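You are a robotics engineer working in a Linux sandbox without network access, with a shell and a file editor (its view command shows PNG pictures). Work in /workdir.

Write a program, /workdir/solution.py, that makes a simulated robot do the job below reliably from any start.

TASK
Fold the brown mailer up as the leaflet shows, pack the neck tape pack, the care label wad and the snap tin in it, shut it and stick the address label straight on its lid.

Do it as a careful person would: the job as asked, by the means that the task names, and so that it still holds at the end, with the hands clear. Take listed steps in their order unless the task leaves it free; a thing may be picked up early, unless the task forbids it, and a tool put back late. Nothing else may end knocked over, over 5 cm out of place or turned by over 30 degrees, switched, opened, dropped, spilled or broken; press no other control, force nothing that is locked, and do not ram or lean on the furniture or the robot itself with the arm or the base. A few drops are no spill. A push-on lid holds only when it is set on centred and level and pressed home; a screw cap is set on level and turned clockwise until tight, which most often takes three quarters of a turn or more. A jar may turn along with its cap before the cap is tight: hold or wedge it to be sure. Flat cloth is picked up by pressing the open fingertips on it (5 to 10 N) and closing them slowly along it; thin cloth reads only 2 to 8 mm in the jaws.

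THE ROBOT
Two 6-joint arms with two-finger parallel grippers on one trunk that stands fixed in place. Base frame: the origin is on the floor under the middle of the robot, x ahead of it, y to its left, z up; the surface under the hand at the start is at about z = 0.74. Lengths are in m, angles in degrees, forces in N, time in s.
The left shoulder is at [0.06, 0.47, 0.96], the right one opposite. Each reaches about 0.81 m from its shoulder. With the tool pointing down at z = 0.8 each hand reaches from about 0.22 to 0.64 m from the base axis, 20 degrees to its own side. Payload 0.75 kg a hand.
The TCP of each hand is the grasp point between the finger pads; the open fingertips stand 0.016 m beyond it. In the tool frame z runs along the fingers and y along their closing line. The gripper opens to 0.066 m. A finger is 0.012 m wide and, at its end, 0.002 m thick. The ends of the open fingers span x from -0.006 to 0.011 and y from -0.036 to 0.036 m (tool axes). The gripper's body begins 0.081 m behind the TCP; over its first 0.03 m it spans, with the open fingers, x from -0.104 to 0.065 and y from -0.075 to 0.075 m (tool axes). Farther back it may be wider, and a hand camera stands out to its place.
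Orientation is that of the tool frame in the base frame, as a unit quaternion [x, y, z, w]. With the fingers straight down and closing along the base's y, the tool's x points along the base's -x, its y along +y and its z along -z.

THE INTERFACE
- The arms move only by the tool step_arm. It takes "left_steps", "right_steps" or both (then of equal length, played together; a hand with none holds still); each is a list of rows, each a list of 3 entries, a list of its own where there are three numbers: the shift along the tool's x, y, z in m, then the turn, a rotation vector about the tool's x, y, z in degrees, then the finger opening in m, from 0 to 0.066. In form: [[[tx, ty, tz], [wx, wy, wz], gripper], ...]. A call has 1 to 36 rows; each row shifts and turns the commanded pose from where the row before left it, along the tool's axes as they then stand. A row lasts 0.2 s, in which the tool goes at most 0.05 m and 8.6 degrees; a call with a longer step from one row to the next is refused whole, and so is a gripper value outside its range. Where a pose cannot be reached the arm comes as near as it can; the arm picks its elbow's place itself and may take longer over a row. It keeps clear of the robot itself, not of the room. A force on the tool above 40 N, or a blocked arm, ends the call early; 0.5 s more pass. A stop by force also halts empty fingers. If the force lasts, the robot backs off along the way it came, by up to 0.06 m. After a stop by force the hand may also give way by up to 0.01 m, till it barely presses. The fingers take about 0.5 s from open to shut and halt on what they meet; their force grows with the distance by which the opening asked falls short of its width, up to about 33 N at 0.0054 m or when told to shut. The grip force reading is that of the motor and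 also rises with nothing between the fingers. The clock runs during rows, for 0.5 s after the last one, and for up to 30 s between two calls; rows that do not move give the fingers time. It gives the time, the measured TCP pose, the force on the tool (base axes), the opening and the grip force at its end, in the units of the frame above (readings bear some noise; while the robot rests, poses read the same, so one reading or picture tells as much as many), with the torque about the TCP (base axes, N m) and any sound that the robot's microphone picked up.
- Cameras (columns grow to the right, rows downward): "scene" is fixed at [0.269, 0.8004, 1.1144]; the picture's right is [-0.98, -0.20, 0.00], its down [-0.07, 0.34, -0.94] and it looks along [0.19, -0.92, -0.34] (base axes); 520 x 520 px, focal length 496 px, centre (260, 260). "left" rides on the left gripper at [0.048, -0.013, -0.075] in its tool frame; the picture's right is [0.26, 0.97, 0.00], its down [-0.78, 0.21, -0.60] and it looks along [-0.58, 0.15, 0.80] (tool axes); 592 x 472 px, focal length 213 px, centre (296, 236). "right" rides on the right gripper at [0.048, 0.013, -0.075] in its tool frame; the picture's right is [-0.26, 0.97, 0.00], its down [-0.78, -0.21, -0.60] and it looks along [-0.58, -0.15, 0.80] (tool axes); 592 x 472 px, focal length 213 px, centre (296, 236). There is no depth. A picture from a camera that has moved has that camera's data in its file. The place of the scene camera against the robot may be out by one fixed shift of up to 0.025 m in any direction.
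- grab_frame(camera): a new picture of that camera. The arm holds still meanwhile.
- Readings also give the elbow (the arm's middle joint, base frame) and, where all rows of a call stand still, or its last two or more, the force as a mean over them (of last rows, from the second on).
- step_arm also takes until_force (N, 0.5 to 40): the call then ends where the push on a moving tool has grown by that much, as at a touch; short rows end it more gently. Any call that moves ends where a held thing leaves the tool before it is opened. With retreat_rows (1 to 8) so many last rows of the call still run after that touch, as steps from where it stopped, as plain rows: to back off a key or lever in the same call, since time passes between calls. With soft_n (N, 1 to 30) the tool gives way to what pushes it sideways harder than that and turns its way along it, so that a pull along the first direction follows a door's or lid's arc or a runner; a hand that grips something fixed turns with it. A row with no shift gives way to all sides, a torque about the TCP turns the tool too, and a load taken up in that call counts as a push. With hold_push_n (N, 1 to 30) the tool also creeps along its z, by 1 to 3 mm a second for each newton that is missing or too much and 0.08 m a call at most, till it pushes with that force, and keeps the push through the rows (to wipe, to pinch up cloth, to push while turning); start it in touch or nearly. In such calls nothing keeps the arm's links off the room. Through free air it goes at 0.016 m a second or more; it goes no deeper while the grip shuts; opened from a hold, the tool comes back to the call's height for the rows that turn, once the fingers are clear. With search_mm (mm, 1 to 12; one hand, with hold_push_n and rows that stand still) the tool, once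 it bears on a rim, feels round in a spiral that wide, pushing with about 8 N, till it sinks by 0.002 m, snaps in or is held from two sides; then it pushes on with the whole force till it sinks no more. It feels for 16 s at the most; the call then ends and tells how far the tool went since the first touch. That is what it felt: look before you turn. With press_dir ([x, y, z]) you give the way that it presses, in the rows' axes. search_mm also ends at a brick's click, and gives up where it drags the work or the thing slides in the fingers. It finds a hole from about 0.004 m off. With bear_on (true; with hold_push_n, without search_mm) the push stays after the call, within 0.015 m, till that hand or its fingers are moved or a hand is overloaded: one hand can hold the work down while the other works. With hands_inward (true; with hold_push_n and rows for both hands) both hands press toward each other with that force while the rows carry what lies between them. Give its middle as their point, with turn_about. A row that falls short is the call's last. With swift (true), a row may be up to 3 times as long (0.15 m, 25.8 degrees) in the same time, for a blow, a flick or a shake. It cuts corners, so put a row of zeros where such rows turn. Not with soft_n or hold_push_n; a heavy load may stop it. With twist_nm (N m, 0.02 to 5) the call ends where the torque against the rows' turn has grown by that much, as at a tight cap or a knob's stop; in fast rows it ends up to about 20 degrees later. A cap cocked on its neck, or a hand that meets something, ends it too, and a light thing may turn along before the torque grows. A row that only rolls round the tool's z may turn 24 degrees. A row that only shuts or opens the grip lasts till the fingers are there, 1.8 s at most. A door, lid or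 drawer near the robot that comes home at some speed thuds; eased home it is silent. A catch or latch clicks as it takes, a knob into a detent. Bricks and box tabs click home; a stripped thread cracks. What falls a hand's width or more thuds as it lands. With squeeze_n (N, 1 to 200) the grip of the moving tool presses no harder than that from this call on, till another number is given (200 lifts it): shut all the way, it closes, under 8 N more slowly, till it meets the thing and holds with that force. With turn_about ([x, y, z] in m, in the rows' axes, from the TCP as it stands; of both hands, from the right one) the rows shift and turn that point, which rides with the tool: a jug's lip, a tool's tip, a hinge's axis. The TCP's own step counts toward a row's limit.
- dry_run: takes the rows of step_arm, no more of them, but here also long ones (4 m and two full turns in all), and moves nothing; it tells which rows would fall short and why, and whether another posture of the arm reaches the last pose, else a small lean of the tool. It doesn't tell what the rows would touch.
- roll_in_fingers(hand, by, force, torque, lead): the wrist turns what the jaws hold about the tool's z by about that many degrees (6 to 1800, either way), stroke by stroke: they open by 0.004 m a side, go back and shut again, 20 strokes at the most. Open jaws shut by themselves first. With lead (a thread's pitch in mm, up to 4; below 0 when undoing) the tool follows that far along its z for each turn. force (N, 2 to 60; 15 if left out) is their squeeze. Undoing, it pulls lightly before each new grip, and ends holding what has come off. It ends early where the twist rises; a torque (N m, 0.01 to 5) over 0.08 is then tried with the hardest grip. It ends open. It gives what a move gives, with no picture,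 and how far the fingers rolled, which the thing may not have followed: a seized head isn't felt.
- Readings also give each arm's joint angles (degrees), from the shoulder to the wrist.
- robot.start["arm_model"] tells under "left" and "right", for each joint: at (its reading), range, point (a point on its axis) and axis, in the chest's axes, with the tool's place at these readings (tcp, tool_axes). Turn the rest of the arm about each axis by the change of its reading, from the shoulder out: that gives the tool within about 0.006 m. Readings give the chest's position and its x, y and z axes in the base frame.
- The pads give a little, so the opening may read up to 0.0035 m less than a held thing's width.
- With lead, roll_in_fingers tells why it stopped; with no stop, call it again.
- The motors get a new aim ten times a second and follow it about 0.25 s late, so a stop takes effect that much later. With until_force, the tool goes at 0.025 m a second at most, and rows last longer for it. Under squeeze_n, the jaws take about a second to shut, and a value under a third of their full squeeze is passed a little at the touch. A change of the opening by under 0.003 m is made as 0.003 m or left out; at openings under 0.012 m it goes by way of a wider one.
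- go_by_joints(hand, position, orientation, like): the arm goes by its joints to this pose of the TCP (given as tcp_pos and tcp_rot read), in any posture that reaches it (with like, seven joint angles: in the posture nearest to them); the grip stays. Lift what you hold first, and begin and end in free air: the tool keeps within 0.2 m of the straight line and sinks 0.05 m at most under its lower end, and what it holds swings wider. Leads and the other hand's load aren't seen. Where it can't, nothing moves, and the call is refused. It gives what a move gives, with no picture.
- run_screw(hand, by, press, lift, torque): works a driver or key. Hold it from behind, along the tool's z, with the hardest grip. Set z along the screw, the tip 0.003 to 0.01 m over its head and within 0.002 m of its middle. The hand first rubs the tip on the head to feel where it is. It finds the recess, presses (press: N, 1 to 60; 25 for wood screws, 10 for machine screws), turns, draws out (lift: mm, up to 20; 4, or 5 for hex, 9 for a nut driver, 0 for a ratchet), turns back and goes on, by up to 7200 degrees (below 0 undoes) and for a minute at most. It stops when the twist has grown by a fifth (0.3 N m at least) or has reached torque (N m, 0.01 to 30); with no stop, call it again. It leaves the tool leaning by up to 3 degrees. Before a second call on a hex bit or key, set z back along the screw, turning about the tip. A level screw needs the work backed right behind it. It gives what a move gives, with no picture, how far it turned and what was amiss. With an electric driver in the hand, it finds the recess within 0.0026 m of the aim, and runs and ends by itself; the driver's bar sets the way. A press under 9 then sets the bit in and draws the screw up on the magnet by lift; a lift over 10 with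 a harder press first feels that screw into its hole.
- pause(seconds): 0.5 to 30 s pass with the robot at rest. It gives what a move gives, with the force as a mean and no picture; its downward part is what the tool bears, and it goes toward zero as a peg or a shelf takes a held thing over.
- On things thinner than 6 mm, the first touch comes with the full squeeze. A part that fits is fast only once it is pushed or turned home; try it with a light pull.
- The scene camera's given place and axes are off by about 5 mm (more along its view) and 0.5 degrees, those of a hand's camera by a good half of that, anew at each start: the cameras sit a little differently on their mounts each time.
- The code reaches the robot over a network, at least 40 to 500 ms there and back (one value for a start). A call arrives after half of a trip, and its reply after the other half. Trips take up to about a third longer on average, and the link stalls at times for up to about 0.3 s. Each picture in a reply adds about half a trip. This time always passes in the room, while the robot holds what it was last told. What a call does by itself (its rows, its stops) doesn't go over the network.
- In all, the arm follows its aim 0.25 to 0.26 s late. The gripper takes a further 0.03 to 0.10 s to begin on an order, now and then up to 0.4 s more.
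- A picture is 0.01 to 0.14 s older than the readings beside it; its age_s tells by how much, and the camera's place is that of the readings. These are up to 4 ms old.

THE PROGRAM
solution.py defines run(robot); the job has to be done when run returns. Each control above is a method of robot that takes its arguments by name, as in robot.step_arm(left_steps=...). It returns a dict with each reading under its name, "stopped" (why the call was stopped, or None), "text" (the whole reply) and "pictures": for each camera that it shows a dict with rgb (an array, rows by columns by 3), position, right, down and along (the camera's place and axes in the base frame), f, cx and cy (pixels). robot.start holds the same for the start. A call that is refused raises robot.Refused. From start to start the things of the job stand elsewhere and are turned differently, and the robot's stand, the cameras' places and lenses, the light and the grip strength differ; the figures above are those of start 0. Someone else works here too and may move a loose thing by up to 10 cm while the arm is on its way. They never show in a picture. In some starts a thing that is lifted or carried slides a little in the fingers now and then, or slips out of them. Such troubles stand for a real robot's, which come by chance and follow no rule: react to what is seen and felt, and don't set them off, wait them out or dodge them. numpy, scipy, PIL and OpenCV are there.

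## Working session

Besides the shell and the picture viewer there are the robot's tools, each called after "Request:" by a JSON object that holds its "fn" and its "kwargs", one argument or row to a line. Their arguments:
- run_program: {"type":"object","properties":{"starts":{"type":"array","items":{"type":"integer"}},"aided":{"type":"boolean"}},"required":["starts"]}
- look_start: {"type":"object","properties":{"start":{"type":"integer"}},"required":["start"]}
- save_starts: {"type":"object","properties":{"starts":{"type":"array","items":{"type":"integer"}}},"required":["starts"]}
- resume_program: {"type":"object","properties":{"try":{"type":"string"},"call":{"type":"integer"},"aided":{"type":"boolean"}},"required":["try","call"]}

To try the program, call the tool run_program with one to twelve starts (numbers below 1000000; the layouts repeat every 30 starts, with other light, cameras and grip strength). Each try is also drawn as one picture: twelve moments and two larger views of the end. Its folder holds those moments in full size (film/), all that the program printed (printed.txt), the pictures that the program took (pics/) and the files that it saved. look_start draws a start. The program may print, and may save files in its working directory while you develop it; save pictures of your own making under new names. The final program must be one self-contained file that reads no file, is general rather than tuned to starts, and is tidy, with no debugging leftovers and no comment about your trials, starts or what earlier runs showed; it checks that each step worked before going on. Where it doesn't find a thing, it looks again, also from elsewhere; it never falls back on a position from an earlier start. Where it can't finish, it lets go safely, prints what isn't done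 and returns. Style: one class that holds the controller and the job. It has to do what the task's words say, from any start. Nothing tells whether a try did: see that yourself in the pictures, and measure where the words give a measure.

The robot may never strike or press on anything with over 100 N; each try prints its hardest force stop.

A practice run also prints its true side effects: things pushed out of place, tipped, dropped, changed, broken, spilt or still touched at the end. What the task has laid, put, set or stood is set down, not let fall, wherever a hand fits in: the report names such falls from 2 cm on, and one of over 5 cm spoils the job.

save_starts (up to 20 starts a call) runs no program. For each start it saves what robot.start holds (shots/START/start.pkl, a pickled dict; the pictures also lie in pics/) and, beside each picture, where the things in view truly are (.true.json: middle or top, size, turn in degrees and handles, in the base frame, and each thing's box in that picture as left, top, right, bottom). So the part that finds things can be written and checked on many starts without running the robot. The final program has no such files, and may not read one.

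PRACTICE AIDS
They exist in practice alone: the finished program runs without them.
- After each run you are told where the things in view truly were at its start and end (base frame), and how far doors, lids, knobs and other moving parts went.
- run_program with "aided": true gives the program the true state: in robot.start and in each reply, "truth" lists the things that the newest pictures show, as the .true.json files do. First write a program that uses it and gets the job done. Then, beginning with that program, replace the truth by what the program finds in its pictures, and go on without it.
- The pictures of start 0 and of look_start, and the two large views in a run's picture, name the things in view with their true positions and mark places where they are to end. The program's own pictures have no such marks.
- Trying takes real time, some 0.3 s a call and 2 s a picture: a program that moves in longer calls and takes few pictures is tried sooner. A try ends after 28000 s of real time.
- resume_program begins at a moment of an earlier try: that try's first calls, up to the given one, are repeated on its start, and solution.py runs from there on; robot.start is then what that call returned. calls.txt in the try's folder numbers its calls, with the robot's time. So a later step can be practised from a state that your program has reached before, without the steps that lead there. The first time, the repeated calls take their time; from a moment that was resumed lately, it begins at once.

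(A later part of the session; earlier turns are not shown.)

```bash
cd /workdir && cat src/b_arm.py src/b2_room.py
```

```text
class MailerJob:
    def __init__(self, robot):
        self.robot = robot
        self.reading = robot.start
        self.shoulder = {h: np.array(robot.start["arm_model"][h]["point"][1]) + robot.start["chest position"]
                         for h in HANDS}
        self.errors = {h: np.zeros(len(ARM_SPREAD)) for h in HANDS}
        self.mount, self.command, self.aim, self.planned = {}, {}, {}, {}
        self.slack = {h: np.zeros(6) for h in HANDS}
        self.trim = {h: np.zeros((2, 6)) for h in HANDS}
        for h in HANDS:
            p, turn = self.read_pose(h)
            picture = robot.start["pictures"][h]
            self.mount[h] = (turn.T @ (picture["position"] - p), turn.T @ self.given_axes(picture))
            self.take_over(h, OPEN)
        self.box = np.zeros(3)
        self.angles = dict.fromkeys(PANELS, 0.0)
        self.scene_pose = None
        self.prepare_model()

    # ---------------------------------------------------------------- kinematics

    def chain(self, hand, q):
        """Joint axes, points on them, and the TCP's place and axes for these joint angles."""
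        s, shoulder = -SIDE[hand], self.shoulder[hand]
        waist = rz(s * q[0])
        upper = waist @ ry(q[1])
        fore = upper @ ry(q[2])
        elbow = shoulder + upper @ UPPER_ARM
        wrist = elbow + fore[:, 2] * FOREARM
        pitch = fore @ rz(s * q[3]) @ ry(q[4])
        turn = pitch @ rz(s * q[5])
        axes = np.array([s * UP, upper[:, 1], upper[:, 1], s * fore[:, 2], pitch[:, 1], s * turn[:, 2]])
        return axes, np.array([shoulder, shoulder, elbow, wrist, wrist, wrist]), wrist + turn[:, 2] * HAND, turn

    def solve(self, hand, p, turn, near=None):
        """Joint angles that put the TCP there, or None where it is too far."""
        s = -SIDE[hand]
        wrist = p - turn[:, 2] * HAND - self.shoulder[hand]
        upper, offset = np.linalg.norm(UPPER_ARM), np.arctan2(UPPER_ARM[0], UPPER_ARM[2])
        cosine = (wrist @ wrist - upper ** 2 - FOREARM ** 2) / (2 * upper * FOREARM)
        if abs(cosine) > 1:
            return None
        bend = np.arccos(cosine)
        lean = np.arctan2(np.hypot(*wrist[:2]), wrist[2]) - np.arctan2(FOREARM * np.sin(bend), upper + FOREARM * cosine)
        waist, q1, q2 = np.degrees([np.arctan2(wrist[1], wrist[0]), lean - offset, bend + offset])
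        m = (rz(waist) @ ry(q1 + q2)).T @ turn
        a, b, c = np.degrees([np.arctan2(m[1, 2], m[0, 2]), np.arccos(np.clip(m[2, 2], -1, 1)),
                              np.arctan2(m[2, 1], -m[2, 0])])
        ways = [np.array([s * waist, q1, q2, s * a, b, s * c]),
                np.array([s * waist, q1, q2, wrap(s * a + 180), -b, wrap(s * c + 180)])]
        return ways[0] if near is None else min(ways, key=lambda q: abs(wrap(q - near)).sum())

    def load(self, hand, q):
        """The torque that the arm's own weight puts on each joint."""
        axes, points, _, turn = self.chain(hand, q)
        masses = ((1, 0.8, 0.25 * points[1] + 0.75 * points[2]), (2, 0.75, (points[2] + points[3]) / 2),
                  (4, 0.75, points[3] + 0.085 * turn[:, 2]))
        torque = np.zeros(6)
        for last, mass, middle in masses:
            arm = middle - points
            torque[:last + 1] += (9.8 * mass * (arm[:, 0] * axes[:, 1] - arm[:, 1] * axes[:, 0]))[:last + 1]
        return torque

    def joint_errors(self, hand, q, errors):
        torque = self.load(hand, q)
        shift = errors[:6].copy()
        shift[1:5] += errors[6:10] * torque[1:5]
        shift[3:5] += errors[10:12] * np.tanh(torque[3:5] / 0.05)
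        return shift

    def true_pose(self, hand, q, errors=None):
        """Where the TCP truly is at these joint readings."""
        errors = self.errors[hand] if errors is None else errors
        p, turn = self.chain(hand, q + self.joint_errors(hand, q, errors))[2:]
        tilt = rot([*errors[21:23], 0])
        return self.shoulder[hand] + errors[18:21] + tilt @ (p - self.shoulder[hand]), tilt @ turn

    def joints_for(self, hand, tip, turn, near=None):
        """The joint readings at which the fingertips truly stand there, or None out of reach."""
        errors = self.errors[hand]
        back = rot([*errors[21:23], 0]).T
        p = self.shoulder[hand] + back @ (tip - TIP * turn[:, 2] - self.shoulder[hand] - errors[18:21])
        q = self.solve(hand, p, back @ turn, near)
        if q is None:
            return None
        q = q - self.joint_errors(hand, q, errors)
        return q if np.all((q > RANGES[:, 0]) & (q < RANGES[:, 1])) else None

    def read_pose(self, hand):
        turn = Rotation.from_quat(self.reading[f"{hand}_tcp_rot"]).as_matrix()
        return np.array(self.reading[f"{hand}_tcp_pos"]), turn

    def joints(self, hand):
        coarse = np.delete(self.reading[f"{hand}_joint angles"], 2)
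        fine = self.solve(hand, *self.read_pose(hand), coarse)
        return coarse if fine is None or abs(fine - coarse).max() > 1 else (fine + coarse) / 2

    def tip(self, hand):
        """The true place of the fingertips and the tool's axes."""
        p, turn = self.true_pose(hand, self.joints(hand))
        return p + TIP * turn[:, 2], turn

    # ---------------------------------------------------------------- motion

    def take_over(self, hand, gap):
        """Carries on from the measured pose, which is what the robot commands after a stop."""
        self.command[hand] = self.read_pose(hand)
        self.aim[hand] = Aim(*self.tip(hand), gap)
        self.planned[hand] = self.joints(hand)

    def jump(self, hand, tip, turn):
        """Goes by the joints to a pose in free air, which also pins down the commanded pose."""
        q = self.joints_for(hand, tip, turn)
        p, axes = self.chain(hand, q)[2:]
        self.reading = self.robot.go_by_joints(hand=hand, position=p.tolist(), like=np.insert(q, 2, 0).tolist(),
                                               orientation=Rotation.from_matrix(axes).as_quat().tolist())
        self.take_over(hand, self.aim[hand].gap)
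        if not self.reading["stopped"]:
            self.command[hand] = (p, axes)

    def lead(self, hand, q, slack):
        """How far the command has to lead each joint against its friction and sag."""
        torque = self.load(hand, q)
        friction = np.array([0.19, 0.5 + 0.08 * abs(torque[1]), 0.45, 0.18, 0.27, 0.17])
        sag = np.array([0, 0.2, 0.17, 0, 0.1, 0]) + np.array([0, 0.17, 0, 0.8, 0.55, 0]) * torque
        share = (slack + 1) / 2
        return slack * friction - sag + (1 - share) * self.trim[hand][0] + share * self.trim[hand][1]

    def give(self, hand, q, aim):
        """How far the command has to lie beyond each joint for the fingertips to push as the aim asks."""
        axes, points = self.chain(hand, q)[:2]
        return np.cross(axes, aim.p - points) @ np.asarray(aim.push) / STIFFNESS

    def rows_to(self, hand, aims):
        """Rows of step_arm that take the hand through these aims, one row each."""
        poses, q, slack = [], self.planned[hand], self.slack[hand]
        wanted = q + self.give(hand, q, self.aim[hand])
        for aim in aims:
            before, q = q, self.joints_for(hand, aim.p, aim.turn, q)
            if q is None or abs(q - before).max() > 60:
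                raise Setback(f"the {hand} hand cannot reach {np.round(aim.p, 3)}")
            before, wanted = wanted, q + self.give(hand, q, aim)
            slack = np.clip(slack + (wanted - before) / 0.08, -1, 1)
            poses.append((*self.chain(hand, wanted + self.lead(hand, q, slack))[2:], aim.gap))
        rows, (p, turn) = [], self.command[hand]
        for goal, axes, gap in poses:
            shift, spin = turn.T @ (goal - p), rotvec(turn.T @ axes)
            scale = max(1.0, np.linalg.norm(shift) / 0.049, np.linalg.norm(spin) / 8.5)
            rows.append([(shift / scale).tolist(), (spin / scale).tolist(), float(gap)])
            p, turn = p + turn @ shift / scale, turn @ rot(spin / scale)
        return rows, (p, turn), q, slack

    def move(self, paths, speed=0.12, spin=35.0, wait=0, free=True, **options):
        """Takes the hands through their aims together, in straight lines. Returns False after a stop by force."""
        paths = {h: [path] if isinstance(path, Aim) else list(path) for h, path in paths.items()}
        steps, last = {h: [] for h in paths}, {h: self.aim[h] for h in paths}
        for i in range(max(map(len, paths.values()))):
            goals = {h: path[min(i, len(path) - 1)] for h, path in paths.items()}
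            turns = {h: rotvec(last[h].turn.T @ goals[h].turn) for h in paths}
            count = max(max(np.linalg.norm(goals[h].p - last[h].p) / speed, np.linalg.norm(turns[h]) / spin)
                        for h in paths)
            count = max(1, int(np.ceil(count / ROW_TIME - 1e-6)))
            for h, goal in goals.items():
                a, gap = last[h], last[h].gap if goal.gap is None else goal.gap
                steps[h] += [Aim(a.p + (goal.p - a.p) * t, a.turn @ rot(turns[h] * t), gap,
                                 np.add(a.push, np.subtract(goal.push, a.push) * t))
                             for t in np.arange(1, count + 1) / count]
                last[h] = steps[h][-1]
        for h in paths:
            steps[h] += [last[h]] * wait
            self.rows_to(h, steps[h][::2] + steps[h][-1:])
        for first in range(0, max(map(len, steps.values())), 36):
            plans = {h: self.rows_to(h, steps[h][first:first + 36]) for h in paths}
            self.reading = self.robot.step_arm(**{f"{h}_steps": plan[0] for h, plan in plans.items()}, **options)
            for h, (rows, self.command[h], self.planned[h], self.slack[h]) in plans.items():
                self.aim[h] = steps[h][first + len(rows) - 1]
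            if self.reading["stopped"]:
                self.after_stop(paths)
                return False
        if free:
            for h in paths:
                self.learn_friction(h, 0.4)
        return True

    def after_stop(self, hands):
        for h in hands:
            self.take_over(h, self.aim[h].gap)

    def learn_friction(self, hand, gain):
        miss = self.planned[hand] - self.joints(hand)
        for row, way in enumerate((-1, 1)):
            driven = self.slack[hand] * way > 0.99
            self.trim[hand][row] = np.clip(self.trim[hand][row] + gain * miss * driven, -1.0, 1.0)

    def settle(self, *hands, within=0.0012, tries=3):
        """Nudges the joints until the fingertips stand at their aims."""
        for _ in range(tries):
            off = [h for h in hands if np.linalg.norm(self.tip(h)[0] - self.aim[h].p) > within]
            if not off:
                return
            for h in off:
                self.learn_friction(h, 0.5)
                self.planned[h] = self.joints(h)
            self.move({h: self.aim[h] for h in off}, wait=1)

    def relax(self, hand):
        """Takes the lead against friction out of the command, so that the joints do not creep."""
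        self.slack[hand] = np.zeros(6)
        rows, self.command[hand] = self.rows_to(hand, [self.aim[hand]])[:2]
        self.reading = self.robot.step_arm(**{f"{hand}_steps": rows})

    def grip(self, hand, gap, wait=2, **options):
        """Works the fingers alone and returns the opening that they reach."""
        self.aim[hand] = self.aim[hand]._replace(gap=gap)
        self.reading = self.robot.step_arm(**{f"{hand}_steps": [[[0, 0, 0], [0, 0, 0], gap]] * wait}, **options)
        if self.reading["stopped"]:
            self.after_stop([hand])
        return self.reading[f"{hand}_finger_gap"]


    # ---------------------------------------------------------------- clearances

    def placed(self, aim, side, box=None):
        """An aim in the room, from one in the box frame that is written for work on the left side."""
        box, mirror = self.box if box is None else box, np.diag([1, side, 1])
        return moved(Aim(mirror @ aim.p, mirror @ aim.turn @ mirror, aim.gap, mirror @ aim.push), rz(box[2]), (*box[:2], TABLE))

    def riding(self, aim, panel, angles):
        """Where an aim on the flat blank goes with its panel."""
        return moved(aim, *self.folded(angles)[panel])

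    @staticmethod
    def hull(aim):
        """Points on the gripper's hull, all but the last 2 cm of the fingers."""
        fingers = FINGER + (0, aim.gap / 2, 0)
        return aim.p + np.vstack([fingers, fingers * (1, -1, 1), GRIPPER_BODY]) @ aim.turn.T

    def card_points(self, angles, box=None):
        """Points all over the mailer when it is folded so."""
        return self.place_points(self.folded(angles, box), *self.face)

    def comfort(self, hand, aim):
        """How far, in degrees, the arm stays from its joint stops and awkward postures at this aim."""
        q = self.joints_for(hand, aim.p, aim.turn)
        hull = self.hull(aim)
        if q is None or hull[hull[:, 2] < PLINTH[1], 0].min(initial=1) < PLINTH[0] or hull[:, 2].min() < TABLE + 0.006:
            return -1.0
        if self.obstacles.query(hull, distance_upper_bound=0.02)[0].min() < 0.015:
            return -2.0
        return min((q - RANGES[:, 0]).min(), (RANGES[:, 1] - q).min(), q[2] - 25, q[4] - 8)

    def find_hold(self, hand, spots, states, sweep, gap=0.0):
        """The way of pressing on one of these spots that keeps clearest of the card and of the other hand."""
        card = cKDTree(np.vstack([self.card_points({**self.angles, **state}, self.box) for state in states]))
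        other = cKDTree(np.vstack([self.hull(aim) for aim in sweep]))
        best = []
        for spot in spots:
            for lean, heading in [(0, 0)] + [(lean, heading) for lean in (15, 30, 42) for heading in range(-30, 150, 20)]:
                for roll in range(-180, 180, 30):
                    aim = Aim(self.to_room(spot), self.facing(hand, self.box[2] - SIDE[hand] * heading, lean, roll), gap)
                    hull = self.hull(aim)
                    room = min(card.query(hull, distance_upper_bound=0.03)[0].min(), 0.02,
                               other.query(hull, distance_upper_bound=0.06)[0].min() - 0.025)
                    if room > 0.008:
                        ease = self.comfort(hand, aim)
                        if ease > 3:
                            best.append((room * 1000 + min(ease, 20) / 4 - lean / 15, room, ease, spot, heading, lean, roll, aim))
        return sorted(best, key=lambda b: -b[0])
```

```bash
cd /workdir && cat src/c_see.py src/d_job.py
```

```text
    # ---------------------------------------------------------------- the mailer's shape

    def prepare_model(self):
        """Sample points along all panel edges, and a map of which panel covers each place of the blank."""
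        self.cover = np.zeros((1000, 1000), np.uint8)
        points, normals, owners = [], [], []
        outlines = [(i, panel.outline, 1) for i, panel in enumerate(PANELS.values())] + [(0, s, -1) for s in SLOTS]
        for index, outline, way in outlines:
            corners = np.round((outline[:, ::-1] * 2000 + (500, 300)) * 16).astype(np.int32)
            cv2.fillPoly(self.cover, [corners], index + 1 if way > 0 else 0, shift=4)
            way *= np.sign(cv2.contourArea(outline.astype(np.float32), True))
            for a, b in zip(outline, np.roll(outline, -1, 0)):
                length = np.linalg.norm(b - a)
                if length > 0.006:
                    along = (b - a) / length
                    for x in np.linspace(0.002, length - 0.002, int(length / 0.003)):
                        points.append([*(a + along * x), CARD / 2])
                        normals.append([way * along[1], -way * along[0], 0])
                        owners.append(index)
        self.edge = (np.array(points), np.array(normals), np.array(owners))
        cells = np.argwhere(self.cover[::14, ::14]) * 14
        inside = np.c_[(cells - (300, 500)) / 2000, np.full(len(cells), CARD / 2)]
        self.face = (np.vstack([inside, points[::2]]), np.r_[self.cover[tuple(cells.T)] - 1, owners[::2]])

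    @staticmethod
    def folded(angles, box=None):
        """For each panel the rotation and shift that take the flat blank's points to the box frame (or the room)."""
        frames = {}
        for name, panel in PANELS.items():
            if panel.parent is None:
                frames[name] = (np.eye(3), np.zeros(3)) if box is None else (rz(box[2]), np.array([*box[:2], TABLE]))
                continue
            turn, shift = frames[panel.parent]
            fold = rot(np.array([panel.out[1], -panel.out[0], 0]) * angles.get(name, 0.0))
            frames[name] = (turn @ fold, shift + turn @ (panel.hinge - fold @ panel.hinge))
        return frames

    def depth_of_card(self, frames, eye, rays):
        """How far along each ray the nearest panel lies (inf where there is none), and which it is."""
        nearest, which = np.full(len(rays), np.inf), np.full(len(rays), -1)
        for index, (turn, shift) in enumerate(frames.values()):
            start, way = turn.T @ (eye - shift), rays @ turn
            for height in (0.0, CARD):
                reach = (height - start[2]) / np.where(abs(way[:, 2]) < 1e-6, 1e-6, way[:, 2])
                cell = np.clip((start[:2] + way[:, :2] * reach[:, None]) * 2000 + (300.5, 500.5), 0, 999).astype(int)
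                hit = (self.cover[cell[:, 0], cell[:, 1]] == index + 1) & (reach > 0) & (reach < nearest)
                nearest[hit], which[hit] = reach[hit], index
        return nearest, which

    def to_room(self, point):
        return np.array([*self.box[:2], TABLE]) + rz(self.box[2]) @ np.asarray(point, float)

    def to_box(self, point):
        return (point - np.array([*self.box[:2], TABLE])) @ rz(self.box[2])

    # ---------------------------------------------------------------- pictures

    @staticmethod
    def given_axes(picture):
        return Rotation.from_matrix(np.stack([picture[k] for k in ("right", "down", "along")], 1)).as_matrix()

    def camera_pose(self, view, errors=None):
        hand = view["camera"]
        if hand == "scene":
            return self.scene_pose or (view["position"], self.given_axes(view))
        errors = self.errors[hand] if errors is None else errors
        p, turn = self.true_pose(hand, view["q"], errors)
        place, axes = self.mount[hand]
        return p + turn @ (place + errors[12:15]), turn @ rot(errors[15:18]) @ axes

    def look(self, camera):
        """A new picture with the camera's true pose and the layers that the fits need."""
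        view = dict(self.robot.grab_frame(camera=camera)["pictures"][camera], camera=camera)
        if camera in HANDS:
            place, axes = self.mount[camera]
            turn = self.given_axes(view) @ axes.T
            q = self.solve(camera, view["position"] - turn @ place, turn, self.joints(camera))
            view["q"] = self.joints(camera) if q is None else q
        view["pose"] = self.camera_pose(view)
        return self.with_layers(view)

    @staticmethod
    def with_layers(view):
        rgb = cv2.GaussianBlur(view["rgb"].astype(np.float32), (0, 0), 0.7)
        dark = cv2.morphologyEx((rgb.max(-1) < 60).astype(np.uint8), cv2.MORPH_OPEN, np.ones((7, 7), np.uint8))
        view.update(blue=rgb[..., 2], brown=(rgb[..., 0] - rgb[..., 2]) / (rgb.sum(-1) + 30),
                    dark=cv2.dilate(dark, np.ones((7, 7), np.uint8)))
        return view

    @staticmethod
    def project(view, points, pose=None):
        """Pixels (column, row) and depth of points in the room."""
        eye, axes = pose or view["pose"]
        local = (points - eye) @ axes
        pixels = view["f"] * local[..., :2] / np.maximum(local[..., 2:], 1e-3) + (view["cx"] - 0.5, view["cy"] - 0.5)
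        return pixels, local[..., 2]

    @staticmethod
    def rays(view, pixels, pose=None):
        flat = (np.asarray(pixels, float) - (view["cx"] - 0.5, view["cy"] - 0.5)) / view["f"]
        return unit(np.concatenate([flat, np.ones_like(flat[..., :1])], -1) @ (pose or view["pose"])[1].T)

    @staticmethod
    def sample(layer, pixels, order=1):
        return map_coordinates(layer, [pixels[..., 1], pixels[..., 0]], order=order, mode="nearest")

    def in_sight(self, view, pixels, depth, margin=3):
        rows, columns = view["dark"].shape
        return (depth > 0.02) & np.all((pixels > margin) & (pixels < (columns - margin - 1, rows - margin - 1)), -1)

    def place_points(self, frames, points, owners):
        turns, shifts = (np.array(part) for part in zip(*frames.values()))
        return np.einsum("nij,nj->ni", turns[owners], points) + shifts[owners]

    def match_outline(self, view, frames, radius, pose=None):
        """Finds the card's outline against its background within so many pixels of where the model has it."""
        pose = pose or view["pose"]
        points, normals, owners = self.edge

        def seen(flat):
            return self.project(view, self.place_points(frames, flat, owners), pose)

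        pixels, depth = seen(points)
        across = unit(seen(points + np.cross(normals, UP) * 1e-4)[0] - pixels)[:, ::-1] * (-1, 1)
        across *= np.sign(((seen(points + normals * 1e-4)[0] - pixels) * across).sum(1))[:, None]
        points = points + np.sign(((seen(points + UP * 1e-4)[0] - pixels) * across).sum(1))[:, None] * UP * CARD / 2
        pixels, depth = seen(points)
        keep = self.in_sight(view, pixels, depth)
        for gap in (1.2, 3.0):
            beside = self.rays(view, pixels + across * gap, pose)
            keep &= np.isinf(self.depth_of_card(frames, pose[0], beside)[0])
        points, owners, pixels, across = points[keep], owners[keep], pixels[keep], across[keep]
        steps = np.arange(-radius - 3, radius + 3.01, 0.5)
        line = pixels[:, None] + across[:, None] * steps[:, None]
        blue, brown, dark = self.sample(view["blue"], line), self.sample(view["brown"], line), self.sample(view["dark"], line, 0)
        slope, steps = blue[:, 7:-5] - blue[:, 5:-7], steps[6:-6]
        fading = np.maximum(brown[:, :-12] - brown[:, 12:], brown[:, 2:-10] - brown[:, 8:-4])
        score = slope * (fading > 0.04) * (dark[:, 6:-6] == 0) * (1 - 0.3 * abs(steps) / radius)
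        each, best = np.arange(len(score)), score.argmax(1)
        found = (score[each, best] > 4) & (best > 0) & (best < len(steps) - 1)
        best = np.clip(best, 1, len(steps) - 2)
        a, b, c = (slope[each, best + k] for k in (-1, 0, 1))
        offset = steps[best] + 0.5 * np.clip(0.5 * (a - c) / np.minimum(a - 2 * b + c, -1e-6), -1, 1)
        return points[found], owners[found], (pixels + across * offset[:, None])[found], across[found]

    @staticmethod
    def adjust(misfit, x, spread, noise=None, rounds=3, prior=None):
        """Gauss-Newton with a prior; with a noise level the misfits are weighed robustly. Gives x and its information."""
        prior = np.zeros(len(x)) if prior is None else prior
        for _ in range(rounds):
            r = misfit(x)
            slopes = np.stack([(misfit(x + step) - r) / 0.01 for step in np.diag(spread * 0.01)], 1)
            weight = np.ones(len(r)) if noise is None else 1 / (1 + (r / noise) ** 2) / (2 * noise) ** 2
            information = slopes.T @ (slopes * weight[:, None]) + np.eye(len(x))
            x = x - spread * np.linalg.solve(information, slopes.T @ (weight * r) + (x - prior) / spread)
        return x, information / np.outer(spread, spread)

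    def fit_camera(self, view, spread, radii=(16, 12, 8, 5, 3, 2)):
        """The camera's pose as the mailer's outline tells it, with its information, or None."""
        frames, (eye, axes) = self.folded(self.angles, self.box), view["pose"]
        x = np.zeros(6)
        for radius in radii:
            points, owners, pixels, across = self.match_outline(view, frames, radius, (eye + x[:3], rot(x[3:]) @ axes))
            if len(points) < 60:
                return None
            placed = self.place_points(frames, points, owners)

            def misfit(y):
                return ((self.project(view, placed, (eye + y[:3], rot(y[3:]) @ axes))[0] - pixels) * across).sum(1)

            x, information = self.adjust(misfit, x, np.repeat(spread, 3), radius / 4, 4)
        if np.median(abs(misfit(x))) > 0.45:
            return None
        return eye + x[:3], rot(x[3:]) @ axes, information

    def fit_mailer(self, views, names=(), shift=0.004, give=10.0, radii=(10, 6, 3, 2)):
        """Refines the mailer's place and the named folds from its outline. Returns how well each is known."""
        start = np.r_[self.box, [self.angles[n] for n in names]]
        spread = np.r_[shift, shift, shift * 400, np.full(len(names), give)]
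        x = start.copy()

        def frames_at(y):
            return self.folded({**self.angles, **dict(zip(names, y[3:]))}, y[:3])

        for radius in radii:
            matches = [self.match_outline(view, frames_at(x), radius) for view in views]

            def misfit(y):
                frames = frames_at(y)
                return np.concatenate([((self.project(view, self.place_points(frames, points, owners))[0] - pixels)
                                        * across).sum(1) for view, (points, owners, pixels, across) in zip(views, matches)])

            x, information = self.adjust(misfit, x, spread, max(radius / 4, 0.7), prior=start)
        self.box = x[:3]
        self.angles.update(zip(names, x[3:]))
        return np.sqrt(np.diag(np.linalg.inv(information)))

    # ---------------------------------------------------------------- finding the blank and calibrating on it

    def top_view(self, view, layer, corner, size, cell, height):
        """A layer of the picture as seen from above on a level plane, and where it is in sight."""
        x, y = np.meshgrid(corner[0] + cell * np.arange(size[0]), corner[1] + cell * np.arange(size[1]), indexing="ij")
        pixels, depth = self.project(view, np.stack([x, y, np.full_like(x, height)], -1))
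        maps = np.clip(pixels, -10, 2000).astype(np.float32)
        return cv2.remap(layer, maps, None, cv2.INTER_LINEAR), self.in_sight(view, pixels, depth)

    def find_blank(self, views):
        """Rough place of the flat blank: where its shape covers the most brown and the least of the table."""
        corner, cell, evidence = np.array([-0.2, -0.8]), 0.004, np.zeros((320, 400), np.float32)
        for view in views:
            brown, seen = self.top_view(view, view["brown"], corner, evidence.shape, cell, TABLE + CARD)
            seen &= self.top_view(view, view["dark"], corner, evidence.shape, cell, TABLE + CARD)[0] == 0
            if seen[80:220, 100:300].sum() > 500:
                low, high = np.percentile(brown[80:220, 100:300][seen[80:220, 100:300]], (15, 97))
                evidence += seen * np.clip((brown - (low + high) / 2) / max(high - low, 0.05) * 4, -1, 1)
        best = (-np.inf,)
        for yaw in range(-180, 180, 3):
            shape = np.zeros((161, 161), np.float32)
            for panel in PANELS.values():
                cv2.fillPoly(shape, [np.round((panel.outline @ rz(yaw)[:2, :2].T / cell + 80)[:, ::-1]).astype(np.int32)], 1)
            shape = 2 * shape - cv2.dilate(shape, np.ones((9, 9), np.uint8))
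            _, score, _, (column, row) = cv2.minMaxLoc(cv2.matchTemplate(evidence, shape, cv2.TM_CCORR))
            best = max(best, (score / (shape > 0).sum(), *(corner + cell * (np.array([row, column]) + 80)), yaw))
        self.box = np.array(best[1:])
        return best[0] > 0.6

    def sight_on_blank(self, view, spread):
        """Notes with the picture where the camera stood against the blank."""
        fit = self.fit_camera(view, spread)
        if fit is None:
            return False
        back = np.kron(np.eye(2), rz(-self.box[2]))
        doubt = back @ np.linalg.inv(fit[2]) @ back.T + np.diag([0.0003] * 3 + [0.06] * 3) ** 2
        view["sighting"] = (self.to_box(fit[0]), rz(-self.box[2]) @ fit[1], np.linalg.inv(np.linalg.cholesky(doubt)))
        return True

    def calibrate(self, views):
        """Solves for both arms' errors and the blank's place from the sightings. Returns each one's misfit."""
        n = len(ARM_SPREAD)
        known = {}

        def misfit(x):
            parts = []
            for index, view in enumerate(views):
                errors = x[:n] if view["camera"] == "left" else x[n:2 * n]
                key = (index, errors.tobytes())
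                if key not in known:
                    known[key] = self.camera_pose(view, errors)
                eye, axes = known[key]
                place, turn, weight = view["sighting"]
                back = rz(-x[-1])
                skew = np.degrees(cv2.Rodrigues(back @ axes @ turn.T)[0].ravel())
                parts.append(weight @ np.r_[back @ (eye - (*x[-3:-1], TABLE)) - place, skew])
            return np.concatenate(parts)

        x = np.r_[self.errors["left"], self.errors["right"], self.box]
        spread = np.r_[ARM_SPREAD, ARM_SPREAD, 0.05, 0.05, 10]
        x = self.adjust(misfit, x, spread, rounds=2, prior=np.r_[np.zeros(2 * n), self.box])[0]
        self.errors, self.box = {"left": x[:n], "right": x[n:2 * n]}, x[-3:]
        for h in HANDS:
            p, turn = self.true_pose(h, self.planned[h])
            self.aim[h] = self.aim[h]._replace(p=p + TIP * turn[:, 2], turn=turn)
        return np.linalg.norm(misfit(x).reshape(-1, 6), axis=1)

    # ---------------------------------------------------------------- the job

    def facing(self, hand, heading, lean=0.0, roll=0.0):
        """Tool axes: fingers down and leant toward the heading, the camera on the side they lean away from."""
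        return rz(heading) @ ry(-lean) @ DOWN @ rz(roll)

    def rest_aim(self, hand):
        return Aim(np.array([0.33, SIDE[hand] * 0.36, 0.98]), self.facing(hand, -SIDE[hand] * 40))

    def survey(self):
        """Finds the blank, and uses its known shape to learn where the hands and cameras truly are."""
        for h in sorted(HANDS, key=lambda h: -SIDE[h] * self.aim[h].p[1]):
            self.jump(h, np.array([0.33, SIDE[h] * 0.2, 1.0]), self.facing(h, -SIDE[h] * 25, -8))
        self.move({h: self.aim[h]._replace(gap=0.0) for h in HANDS}, wait=2)
        views = [self.look(h) for h in HANDS]
        if not self.find_blank(views):
            raise Setback("the mailer was not found")
        self.move({h: self.rest_aim(h) for h in HANDS}, speed=0.2)
        scene = self.look("scene")
        sightings = []
        for h in HANDS:
            s = SIDE[h]
            for u, v, w, heading, lean, roll in ((0.10, 0.05, 0.20, 30, 0, 0), (0.09, -0.02, 0.11, 50, 25, 0),
                                                 (0.04, 0.04, 0.07, 60, 12, 70), (0.02, 0.10, 0.10, 60, -5, 20),
                                                 (0.0, 0.06, 0.08, 60, 10, -45), (0.08, 0.13, 0.06, 50, 15, 80),
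                                                 (-0.03, 0.10, 0.13, 70, 20, -20)):
                tip = self.to_room((u, s * v, w))
                for extra in (0, 8, 16, 24, 32):
                    turn = self.facing(h, -s * heading, lean + extra, s * -roll)
                    q = self.joints_for(h, tip, turn)
                    if q is not None and q[2] > 25 and q[1] < 62:
                        self.move({h: Aim(tip, turn)}, speed=0.18, spin=40, wait=1)
                        view = self.look(h)
                        if self.sight_on_blank(view, (0.01, 3.0)):
                            sightings.append(view)
                        break
            self.move({h: [Aim(self.aim[h].p * (1, 1, 0) + (0, 0, 0.93), self.aim[h].turn), self.rest_aim(h)]}, speed=0.2)
        misfits = self.calibrate(sightings)
        print(len(sightings), np.round(misfits, 1))
        self.sightings = sightings
        self.scene0 = scene
```

```bash
cd /workdir && cat dev.py mk.sh last.sh off.py e17.py e14.py
```

```text
import pickle as _pk, time as _time, os as _os
np.set_printoptions(linewidth=220, suppress=True, precision=1)
class Spy:
    strict=True
    def __init__(s, robot):
        s.r=robot; s.start=robot.start; s.Refused=robot.Refused; s.n=0; s.truth={}; s.last=robot.start; s.note(robot.start); s.pics=0; s.job=None
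    def note(s, r):
        for t in r.get('truth') or []: s.truth[t['name'].replace('brown mailer ','')]=dict(t,n=s.n)
    def __getattr__(s, name):
        f=getattr(s.r,name)
        def g(**k):
            r=f(**k); s.n+=1; s.note(r); s.last=r
            if r.get('stopped'):
                say('  STOP',s.n,name,r['stopped'][:110])
                if s.strict: raise SystemExit
            for line in r['text'].split('\n'):
                if not line.startswith(('time_s','left_','right_','chest','left joints','right joints','taken','stopped','stops so far')): say('  text',s.n,line[:160])
            return r
        return g
_out=open('out.txt','w')
_log=open('moves.pkl','wb')
def say(*a):
    import builtins; builtins.print(*a,file=_out,flush=True)
print=say
SHORT={'front wall':'F','back wall':'B','lid':'L','tuck flap':'T','left front ear':'lfe','left back ear':'lbe','right front ear':'rfe','right back ear':'rbe','left outer wall':'lo','left wall top':'lt','left inner wall':'li','right outer wall':'ro','right wall top':'rt','right inner wall':'ri','left lid wing':'lw','right lid wing':'rw'}
LONG={'front wall':'front','back wall':'back','lid':'lid','tuck flap':'tuck','left outer wall':'left outer','left wall top':'left top','left inner wall':'left inner','right outer wall':'right outer','right wall top':'right top','right inner wall':'right inner','left lid wing':'left wing','right lid wing':'right wing'}
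class Dev(MailerJob):
    def __init__(s, robot, state=None):
        s.spy=Spy(robot); s.k=0
        if state is None: super().__init__(s.spy)
        else:
            d=_pk.load(open(state,'rb')); s.__dict__.update(d['d']); s.aim={h:Aim(*a) for h,a in s.aim.items()}; s.spy.n=d['n']; s.spy.truth=d['truth']; s.robot=s.spy; s.prepare_model(); s.truth_obstacles()
    def move(s,paths,**k):
        ok=super().move(paths,**k)
        if ok:
            for h in paths:
                q=s.joints(h); qc=s.solve(h,*s.command[h],q)
                if qc is not None: _pk.dump((h,q,qc,s.planned[h],s.slack[h].copy(),s.force(h),np.array(s.reading[f'{h}_torque']),k.get('wait',0),k.get('free',True)),_log); _log.flush()
        return ok
    def mark(s, name):
        d={k:v for k,v in s.__dict__.items() if k not in('robot','spy','cover','edge','face','obstacles','k')}
        d['aim']={h:tuple(a) for h,a in s.aim.items()}
        d['reading']={k:v for k,v in s.reading.items() if k!='pictures'}
        _pk.dump(dict(d=d,n=s.spy.n,truth=s.spy.truth),open(f'{name}.pkl','wb')); say('MARK',name,'call',s.spy.n,'t',s.reading['time_s'])
    def tell(s, tag=''):
        T=s.spy.truth; m=T.get('brown mailer'); o=''
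        if m: o+=f"box {m['centre']} {m['yaw']+90:.0f} t{m['tilt']} "
        o+=' '.join(f"{SHORT[k]}={t['now']:.0f}"+('' if t['n']==s.spy.n else '?') for k,t in sorted(T.items(),key=lambda kv:list(SHORT).index(kv[0]) if kv[0] in SHORT else 0) if k in SHORT and abs(t['now'])>0.7)
        say(f'[{s.spy.n}]',tag,o,'|',' '.join(f"{h[0]}{s.to_box(s.tip(h)[0])*1000} F{np.round(s.force(h)).astype(int)}" for h in HANDS if s.tip(h)[0][2]<0.96))
    def snap(s, tag, *cams):
        vs=[]; n0=s.spy.n
        for c in cams or ('scene',):
            v=s.look(c); vs.append(v); s.k+=1
            im=v['rgb'] if c=='scene' else v['rgb'][::-1,::-1]
            im=np.ascontiguousarray(im[...,::-1]); cv2.putText(im,f'{s.k} {tag}',(6,18),0,0.6,(0,255,255),2); cv2.imwrite(f's{s.k:03d}.png',im)
        for t in s.spy.truth.values():
            if t['n']>n0: t['n']=s.spy.n
        s.tell(tag); return vs
    def true_angles(s):
        for k,t in s.spy.truth.items():
            if k in SHORT: s.angles[LONG.get(k,k)]=t['now']
    def B(s,u,v,w): return s.to_room(np.array([u,v,w])/1000)
    def F(s,hand,heading,lean=0,roll=0): return s.facing(hand,heading+s.box[2],lean,roll)
    def go(s,hand,uvw,turn=None,gap=None,push=(0,0,0),**k):
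        return s.move({hand:Aim(s.B(*uvw),s.aim[hand].turn if turn is None else turn,gap,push)},**k)
    def path(s,hand,pts,turn=None,gap=None,push=(0,0,0),**k):
        return s.move({hand:[Aim(s.B(*p),s.aim[hand].turn if turn is None else turn,gap,push) for p in pts]},**k)
    def hold(s,hand,u,v,turn,force=6,w=3,top=60):
        s.go(hand,(u,v,top),turn,0); s.go(hand,(u,v,w+5)); s.settle(hand)
        s.go(hand,(u,v,w),push=(0,0,-force),speed=0.02,free=False,wait=1); s.relax(hand)
    def force(s,h): return np.array(s.reading[f'{h}_wrist_force'])
    def W(s,hand,heading,lean,at):
        c=[s.F(hand,heading,lean,r) for r in (90,-90)]
        return min(c,key=lambda R:abs(s.solve(hand,s.B(*at)-TIP*R[:,2],R)[[3,5]].sum()))
    def fgo(s,hand,pts,turn=None,gap=0.04,fwd=None,**k):
        """moves the rear finger's tip; pts are (u,v,w) or (u,v,w,turn); fwd: tool y sign of the rear finger"""
        aims=[]
        for p in pts:
            R=p[3] if len(p)>3 and p[3] is not None else turn
            aims.append(Aim(s.B(*p[:3])-R[:,1]*fwd*gap/2,R,gap,rz(s.box[2])@p[4] if len(p)>4 else (0,0,0)))
        ok=s.move({hand:aims},**k); t,R=s.tip(hand)
        s.fin=s.to_box(t+R[:,1]*fwd*gap/2)*1000
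        say('    finger',s.fin,s.force(hand)); return ok
    def Wv(s,lean,side=0,roll=0): return rz(s.box[2])@ry(-side)@rx(-lean)@DOWN@rz(roll)
    def down(s,aims,force,above=0.05):
        s.move({h:a._replace(p=a.p-a.turn[:,2]*above) for h,a in aims.items()},speed=0.15)
        s.move({h:a._replace(p=a.p+UP*0.004) for h,a in aims.items()},speed=0.08)
        s.move({h:a._replace(push=(0,0,-force)) for h,a in aims.items()},speed=0.02,free=False,wait=1)
    def off(s,*hands,back=0.06):
        s.move({h:[s.aim[h]._replace(p=s.aim[h].p+UP*0.006,push=(0,0,0))] for h in hands},speed=0.02,free=False)
        s.move({h:s.aim[h]._replace(p=s.aim[h].p-s.aim[h].turn[:,2]*back) for h in hands})
    def ready(s,h): return Aim(s.B(-40,SIDE[h]*190,150),s.F(h,-SIDE[h]*60,35),0.066)
    def view(s,tag,names=(),**guess):
        s.move({h:s.ready(h) for h in HANDS},wait=1,speed=0.15)
        vs=s.snap(tag,'left','right'); s.angles.update({k.replace('_',' '):v for k,v in guess.items()})
        sd=s.fit_mailer(vs,names,radii=(20,12,6,3,2)); say('   fit',s.box*(1000,1000,1),{k:round(float(v),1) for k,v in s.angles.items() if v},sd[3:])
        _pk.dump((vs,s.box,dict(s.angles),dict(s.spy.truth)),open(f'view_{tag}.pkl','wb'))
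    def truth_obstacles(s):
        pts=[]
        for c,yaw,size in (((0.416,-0.287),-94,(120,118,75)),((0.355,-0.283),-94,(89,44,76)),((0.481,0.392),134,(110,190,26))):
            p=block((-size[0]/2,size[0]/2),(-size[1]/2,size[1]/2),(-size[2],0),8); pts.append(p@rz(yaw).T+(*c,TABLE))
        for z in np.arange(0,0.27,0.01): pts.append(np.c_[np.full(40,0.67+z*0.55),np.linspace(-0.2,0.2,40),np.full(40,TABLE+z)])
        s.obstacles=cKDTree(np.vstack(pts))
#!/bin/bash
cd /workdir; cat src/a_head.py src/b_arm.py src/b2_room.py src/c_see.py src/d_job.py dev.py $1 > solution.py; python3 -c "import ast;ast.parse(open('solution.py').read())"
#!/bin/bash
cd /workdir; D=$(ls -d runs/*/ | sort | tail -1); echo $D; cat $D/out.txt | cut -c1-260
ls $D/s[0-9]*.png >/dev/null 2>&1 && python3 - "$D" "${1:-4}" "${2:-0.8}" <<'P'
import sys,glob
from mont import mont
mont(sorted(glob.glob(sys.argv[1]+'s[0-9]*.png')),'dbg/a.png',int(sys.argv[2]),float(sys.argv[3]),rot=False)
P
import pickle,numpy as np,os
os.makedirs('/tmp/off',exist_ok=True)
def load(state='/workdir/runs/010_start5/cal.pkl'):
    g={}
    src=''.join(open('/workdir/'+f).read() for f in ('src/a_head.py','src/b_arm.py','src/b2_room.py','src/c_see.py','src/d_job.py','dev.py'))
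    src=src.replace("open('moves.pkl'","open('/tmp/off/moves.pkl'").replace("open('out.txt','w')","__import__('sys').stdout")
    exec(compile(src,'sol','exec'),g)
    class R: start={}; Refused=Exception
    return g,g['Dev'](R(),state)


def check(g,j,tag,aims,angles={}):
    from scipy.spatial.distance import cdist
    C=j.card_points(angles,j.box); names=list(g['PANELS']); P={}; o=tag+': '
    for h,a in aims.items():
        pts=j.hull(a); P[h]=pts; d=cdist(pts,C).min(0)
        near=sorted(((d[j.face[1]==i].min(),n) for i,n in enumerate(names)))[:3]
        q=j.joints_for(h,a.p,a.turn)
        o+=f"{h[0]} q={None if q is None else np.round(q).astype(int)} ease={j.comfort(h,a):.0f} low={1000*(pts[:,2].min()-0.74):.0f} "+' '.join(f'{k}:{v*1000:.0f}' for v,k in near if v<0.02)+' | '
    if len(P)==2: o+=f"hands {1000*cdist(*P.values()).min():.0f}"
    print(o)
def show(b,n=5):
    print(len(b))
    for x in b[:n]: print('   ',round(x[1]*1000),round(x[2]),np.array(x[3])*1000,x[4:7])
def run(robot):
    j=Dev(robot,'/workdir/runs/028_start5/drag.pkl'); j.angles.update(back=43,lid=0)
    def lid(a,r=100,v=45,roll=0):
        lean=np.interp(a,(40,90,170),(72,62,35)); hd=np.interp(a,(40,90,130,170),(-97,-110,-110,-100))
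        return Aim(j.B(56.6+r*np.cos(np.radians(a))+3*np.sin(np.radians(a)),v,1.5+r*np.sin(np.radians(a))-3*np.cos(np.radians(a))),j.F('left',hd,lean,roll),0)
    j.down({'right':Aim(j.B(-20,-175,4),j.F('right',70,15,120),0)},12); j.relax('right')
    j.move({'left':[lid(40,v=180),lid(36,r=110,v=180),lid(36,r=110)]})
    def test(top,wait=0):
        a0=j.spy.truth['back wall']['now']
        j.move({'left':[lid(a) for a in np.linspace(a0,top,8)]},speed=0.1,wait=1); j.look('scene'); j.look('left'); j.tell(f'at {top}')
        if wait: j.robot.pause(seconds=wait)
        j.move({'left':[lid(a) for a in np.linspace(top,45,8)]},speed=0.1,wait=3); j.look('scene'); j.look('left'); j.tell(f'   rest')
    test(118); test(118); test(118,25); test(135); test(150); test(165); j.snap('165','scene'); test(174); test(174,25); j.snap('174','scene')
    j.robot.pause(seconds=30); j.snap('wait','scene'); j.mark('b174')
def run(robot):
    j=Dev(robot,'/workdir/runs/025_start5/back2.pkl'); j.angles.update(back=0,lid=0)
    W=j.Wv
    def go(pts,R=W(52),gap=0.04,**k): return j.fgo('left',pts,R,gap,1,**k)
    j.down({'right':Aim(j.B(-20,-45,4),j.F('right',10,30,-90),0)},14); j.relax('right')
    U=175
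    go([(U,150,60)]); go([(U,145,6)]); go([(U,98,6)],speed=0.05)
    def lid(a,v=66,r=U-56.6): return (56.6+r*np.cos(np.radians(a)),v,2+r*np.sin(np.radians(a)),W(52,0,a*0.9))
    go([lid(7,88),lid(14,76),lid(22)]+[lid(a) for a in (30,45,60,75,90,100)],speed=0.08,wait=1); j.snap('100','left','scene')
    go([lid(85),lid(82,v=160)],speed=0.08); j.off('right')
    j.view('back',('back','lid','left wing'),back=88); j.mark('back')
    j.down({h:Aim(j.B(-20,SIDE[h]*125,4),j.F(h,-SIDE[h]*60,20),0) for h in HANDS},8)
    j.box=np.array([0.388,0.04,0])
    j.move({h:Aim(j.B(-20,SIDE[h]*125,4),j.F(h,-SIDE[h]*60,20),0,(0,0,-8)) for h in HANDS},speed=0.05,free=False,wait=1)
    j.off(*HANDS); j.view('drag',('back','lid','left wing')); j.mark('drag')
    j.down({'right':Aim(j.B(-10,-50,4),j.F('right',50,15,-120),0)},20); j.relax('right')
    R=rz(j.box[2])@ry(-7)@rx(-20)@DOWN@rz(-90); V=50; D=8; H=6; w0=3
    def go(pts,**k): return j.fgo('left',pts,R,0.04,1,**k)
    go([(-125,V,80)]); go([(-125,V,w0+5)]); j.settle('left')
    go([(-125,V,w0),(-125,V,w0,None,(0,0,-D))],speed=0.02,free=False,wait=1); w0=j.fin[2]
    go([(-118.5,V,w0,None,(H,0,-D))],speed=0.02,free=False,wait=1)
    def arc(a,h,d=0,r=62): return (-56.6-r*np.cos(np.radians(a)),V,w0+r*np.sin(np.radians(a)),None,h*np.array([np.cos(np.radians(a)),0,-np.sin(np.radians(a))])-(0,0,d))
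    go([arc(0,H,D*.6),arc(0,H,D*.3),arc(0,H),arc(3,H),arc(10,H),arc(20,H)],speed=0.05,free=False); j.snap('f20','left')
    go([arc(30,H/2,r=58),arc(40,0,r=54)]+[arc(a,0,r=50) for a in (50,60,70,80)],speed=0.05,free=False); j.snap('f80','left','scene')
    j.mark('front80')
```

View /workdir/start0/pics/000_scene.png

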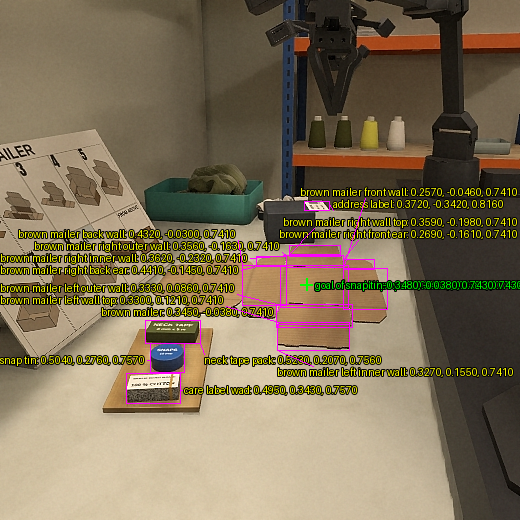

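```bash
cd /workdir && ls dbg | head -50; ls runs; cat shots/5/pics/000_scene.true.json | head -c 5000
```

```text
a.png
b.png
fits.pkl
fits2.pkl
m_left.png
m_right.png
m_scene.png
top.npy
002_start1
003_start0
004_start0
005_start0
005_start4
005_start5
006_start5
007_start5
007_start6
007_start7
007_start8
008_start5
008_start8
009_start5
010_start5
011_start5
012_start5
013_start5
014_start5
015_start5
016_start5
017_start5
018_start5
019_start5
020_start5
021_start5
022_start5
023_start5
024_start5
025_start5
026_start5
027_start5
028_start5
029_start5
030_start5
031_start5
032_start5
033_start5
034_start5
{"time_s": 0.0, "things": [{"name": "brown mailer", "centre": [0.35, 0.013, 0.741], "size": [0.186, 0.113, 0.003], "yaw": -90.0, "tilt": 0, "foot_top_z": [0.74, 0.743], "box": [207, 303, 302, 355]}, {"name": "neck tape pack", "centre": [0.432, 0.344, 0.756], "size": [0.07, 0.036, 0.017], "yaw": 131.0, "tilt": 0, "foot_top_z": [0.748, 0.765], "box": [234, 252, 268, 267]}, {"name": "brown mailer inside", "top": [0.354, 0.013, 0.743], "size": [0.142, 0.086], "yaw": -90.0}, {"name": "care label wad", "centre": [0.531, 0.441, 0.757], "size": [0.058, 0.028, 0.018], "yaw": 138.0, "tilt": 0, "foot_top_z": [0.748, 0.766], "box": [268, 240, 294, 252]}, {"name": "snap tin", "centre": [0.48, 0.397, 0.757], "size": [0.043, 0.043, 0.018], "yaw": 134.0, "tilt": 0, "foot_top_z": [0.748, 0.766], "box": [256, 246, 275, 258]}, {"name": "address label", "centre": [0.355, -0.283, 0.816], "size": [0.089, 0.044, 0.0], "yaw": -94.0, "tilt": 0, "foot_top_z": [0.815, 0.816], "box": [289, 348, 353, 391]}, {"name": "brown mailer front wall", "centre": [0.263, 0.013, 0.741], "moves": "turns", "axis": [0.0, 1.0, 0.0], "pivot": [0.294, 0.013, 0.741], "now": 0.0, "shut_open": [90.0, 0.0], "box":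 [171, 309, 227, 360]}, {"name": "brown mailer right front ear", "centre": [0.263, -0.102, 0.741], "handles": [[0.267, -0.121, 0.741]], "moves": "turns", "axis": [-1.0, 0.0, 0.0], "pivot": [0.261, -0.077, 0.741], "now": -0.0, "shut_open": [90.0, 0.0], "box": [184, 354, 231, 376]}, {"name": "trim board", "centre": [0.481, 0.392, 0.744], "size": [0.11, 0.19, 0.008], "yaw": 134.0, "tilt": 0, "foot_top_z": [0.74, 0.748], "box": [224, 245, 305, 273]}, {"name": "brown mailer right outer wall", "centre": [0.35, -0.112, 0.741], "moves": "turns", "axis": [-1.0, 0.0, 0.0], "pivot": [0.35, -0.08, 0.741], "now": -0.0, "shut_open": [90.0, 0.0], "box": [227, 346, 306, 377]}, {"name": "brown mailer left front ear", "centre": [0.264, 0.128, 0.741], "handles": [[0.268, 0.147, 0.741]], "moves": "turns", "axis": [1.0, 0.0, 0.0], "pivot": [0.262, 0.103, 0.741], "now": -0.0, "shut_open": [90.0, 0.0], "box": [172, 300, 205, 313]}, {"name": "brown mailer right wall top", "centre": [0.35, -0.147, 0.741], "moves": "turns", "axis": [-1.0, 0.0, 0.0], "pivot": [0.35, -0.143, 0.741], "now": 0.0, "shut_open": [90.0, 0.0], "box": [238, 367, 299, 377]}, {"name": "brown mailer back wall", "centre": [0.439, 0.013, 0.741], "moves": "turns", "axis": [0.0, -1.0, 0.0], "pivot": [0.407, 0.013, 0.741], "now": -0.0, "shut_open": [90.0, 0.0], "box": [269, 300, 341, 346]}, {"name": "brown mailer left outer wall", "centre": [0.351, 0.138, 0.741], "moves": "turns", "axis": [1.0, 0.0, 0.0], "pivot": [0.351, 0.106, 0.741], "now": -0.0, "shut_open": [90.0, 0.0], "box": [201, 292, 269, 309]}, {"name": "brown mailer right back ear", "centre": [0.437, -0.102, 0.741], "handles": [[0.433, -0.122, 0.741]], "moves": "turns", "axis": [-1.0, 0.0, 0.0], "pivot": [0.439, -0.077, 0.741], "now": 0.0, "shut_open": [90.0, 0.0], "box":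 [304, 341, 340, 350]}, {"name": "brown mailer right inner wall", "centre": [0.35, -0.181, 0.741], "handles": [[0.35, -0.205, 0.741]], "moves": "turns", "axis": [-1.0, 0.0, 0.0], "pivot": [0.35, -0.15, 0.741], "now": 0.0, "shut_open": [90.0, 0.0], "box": [239, 370, 312, 403]}]}
```

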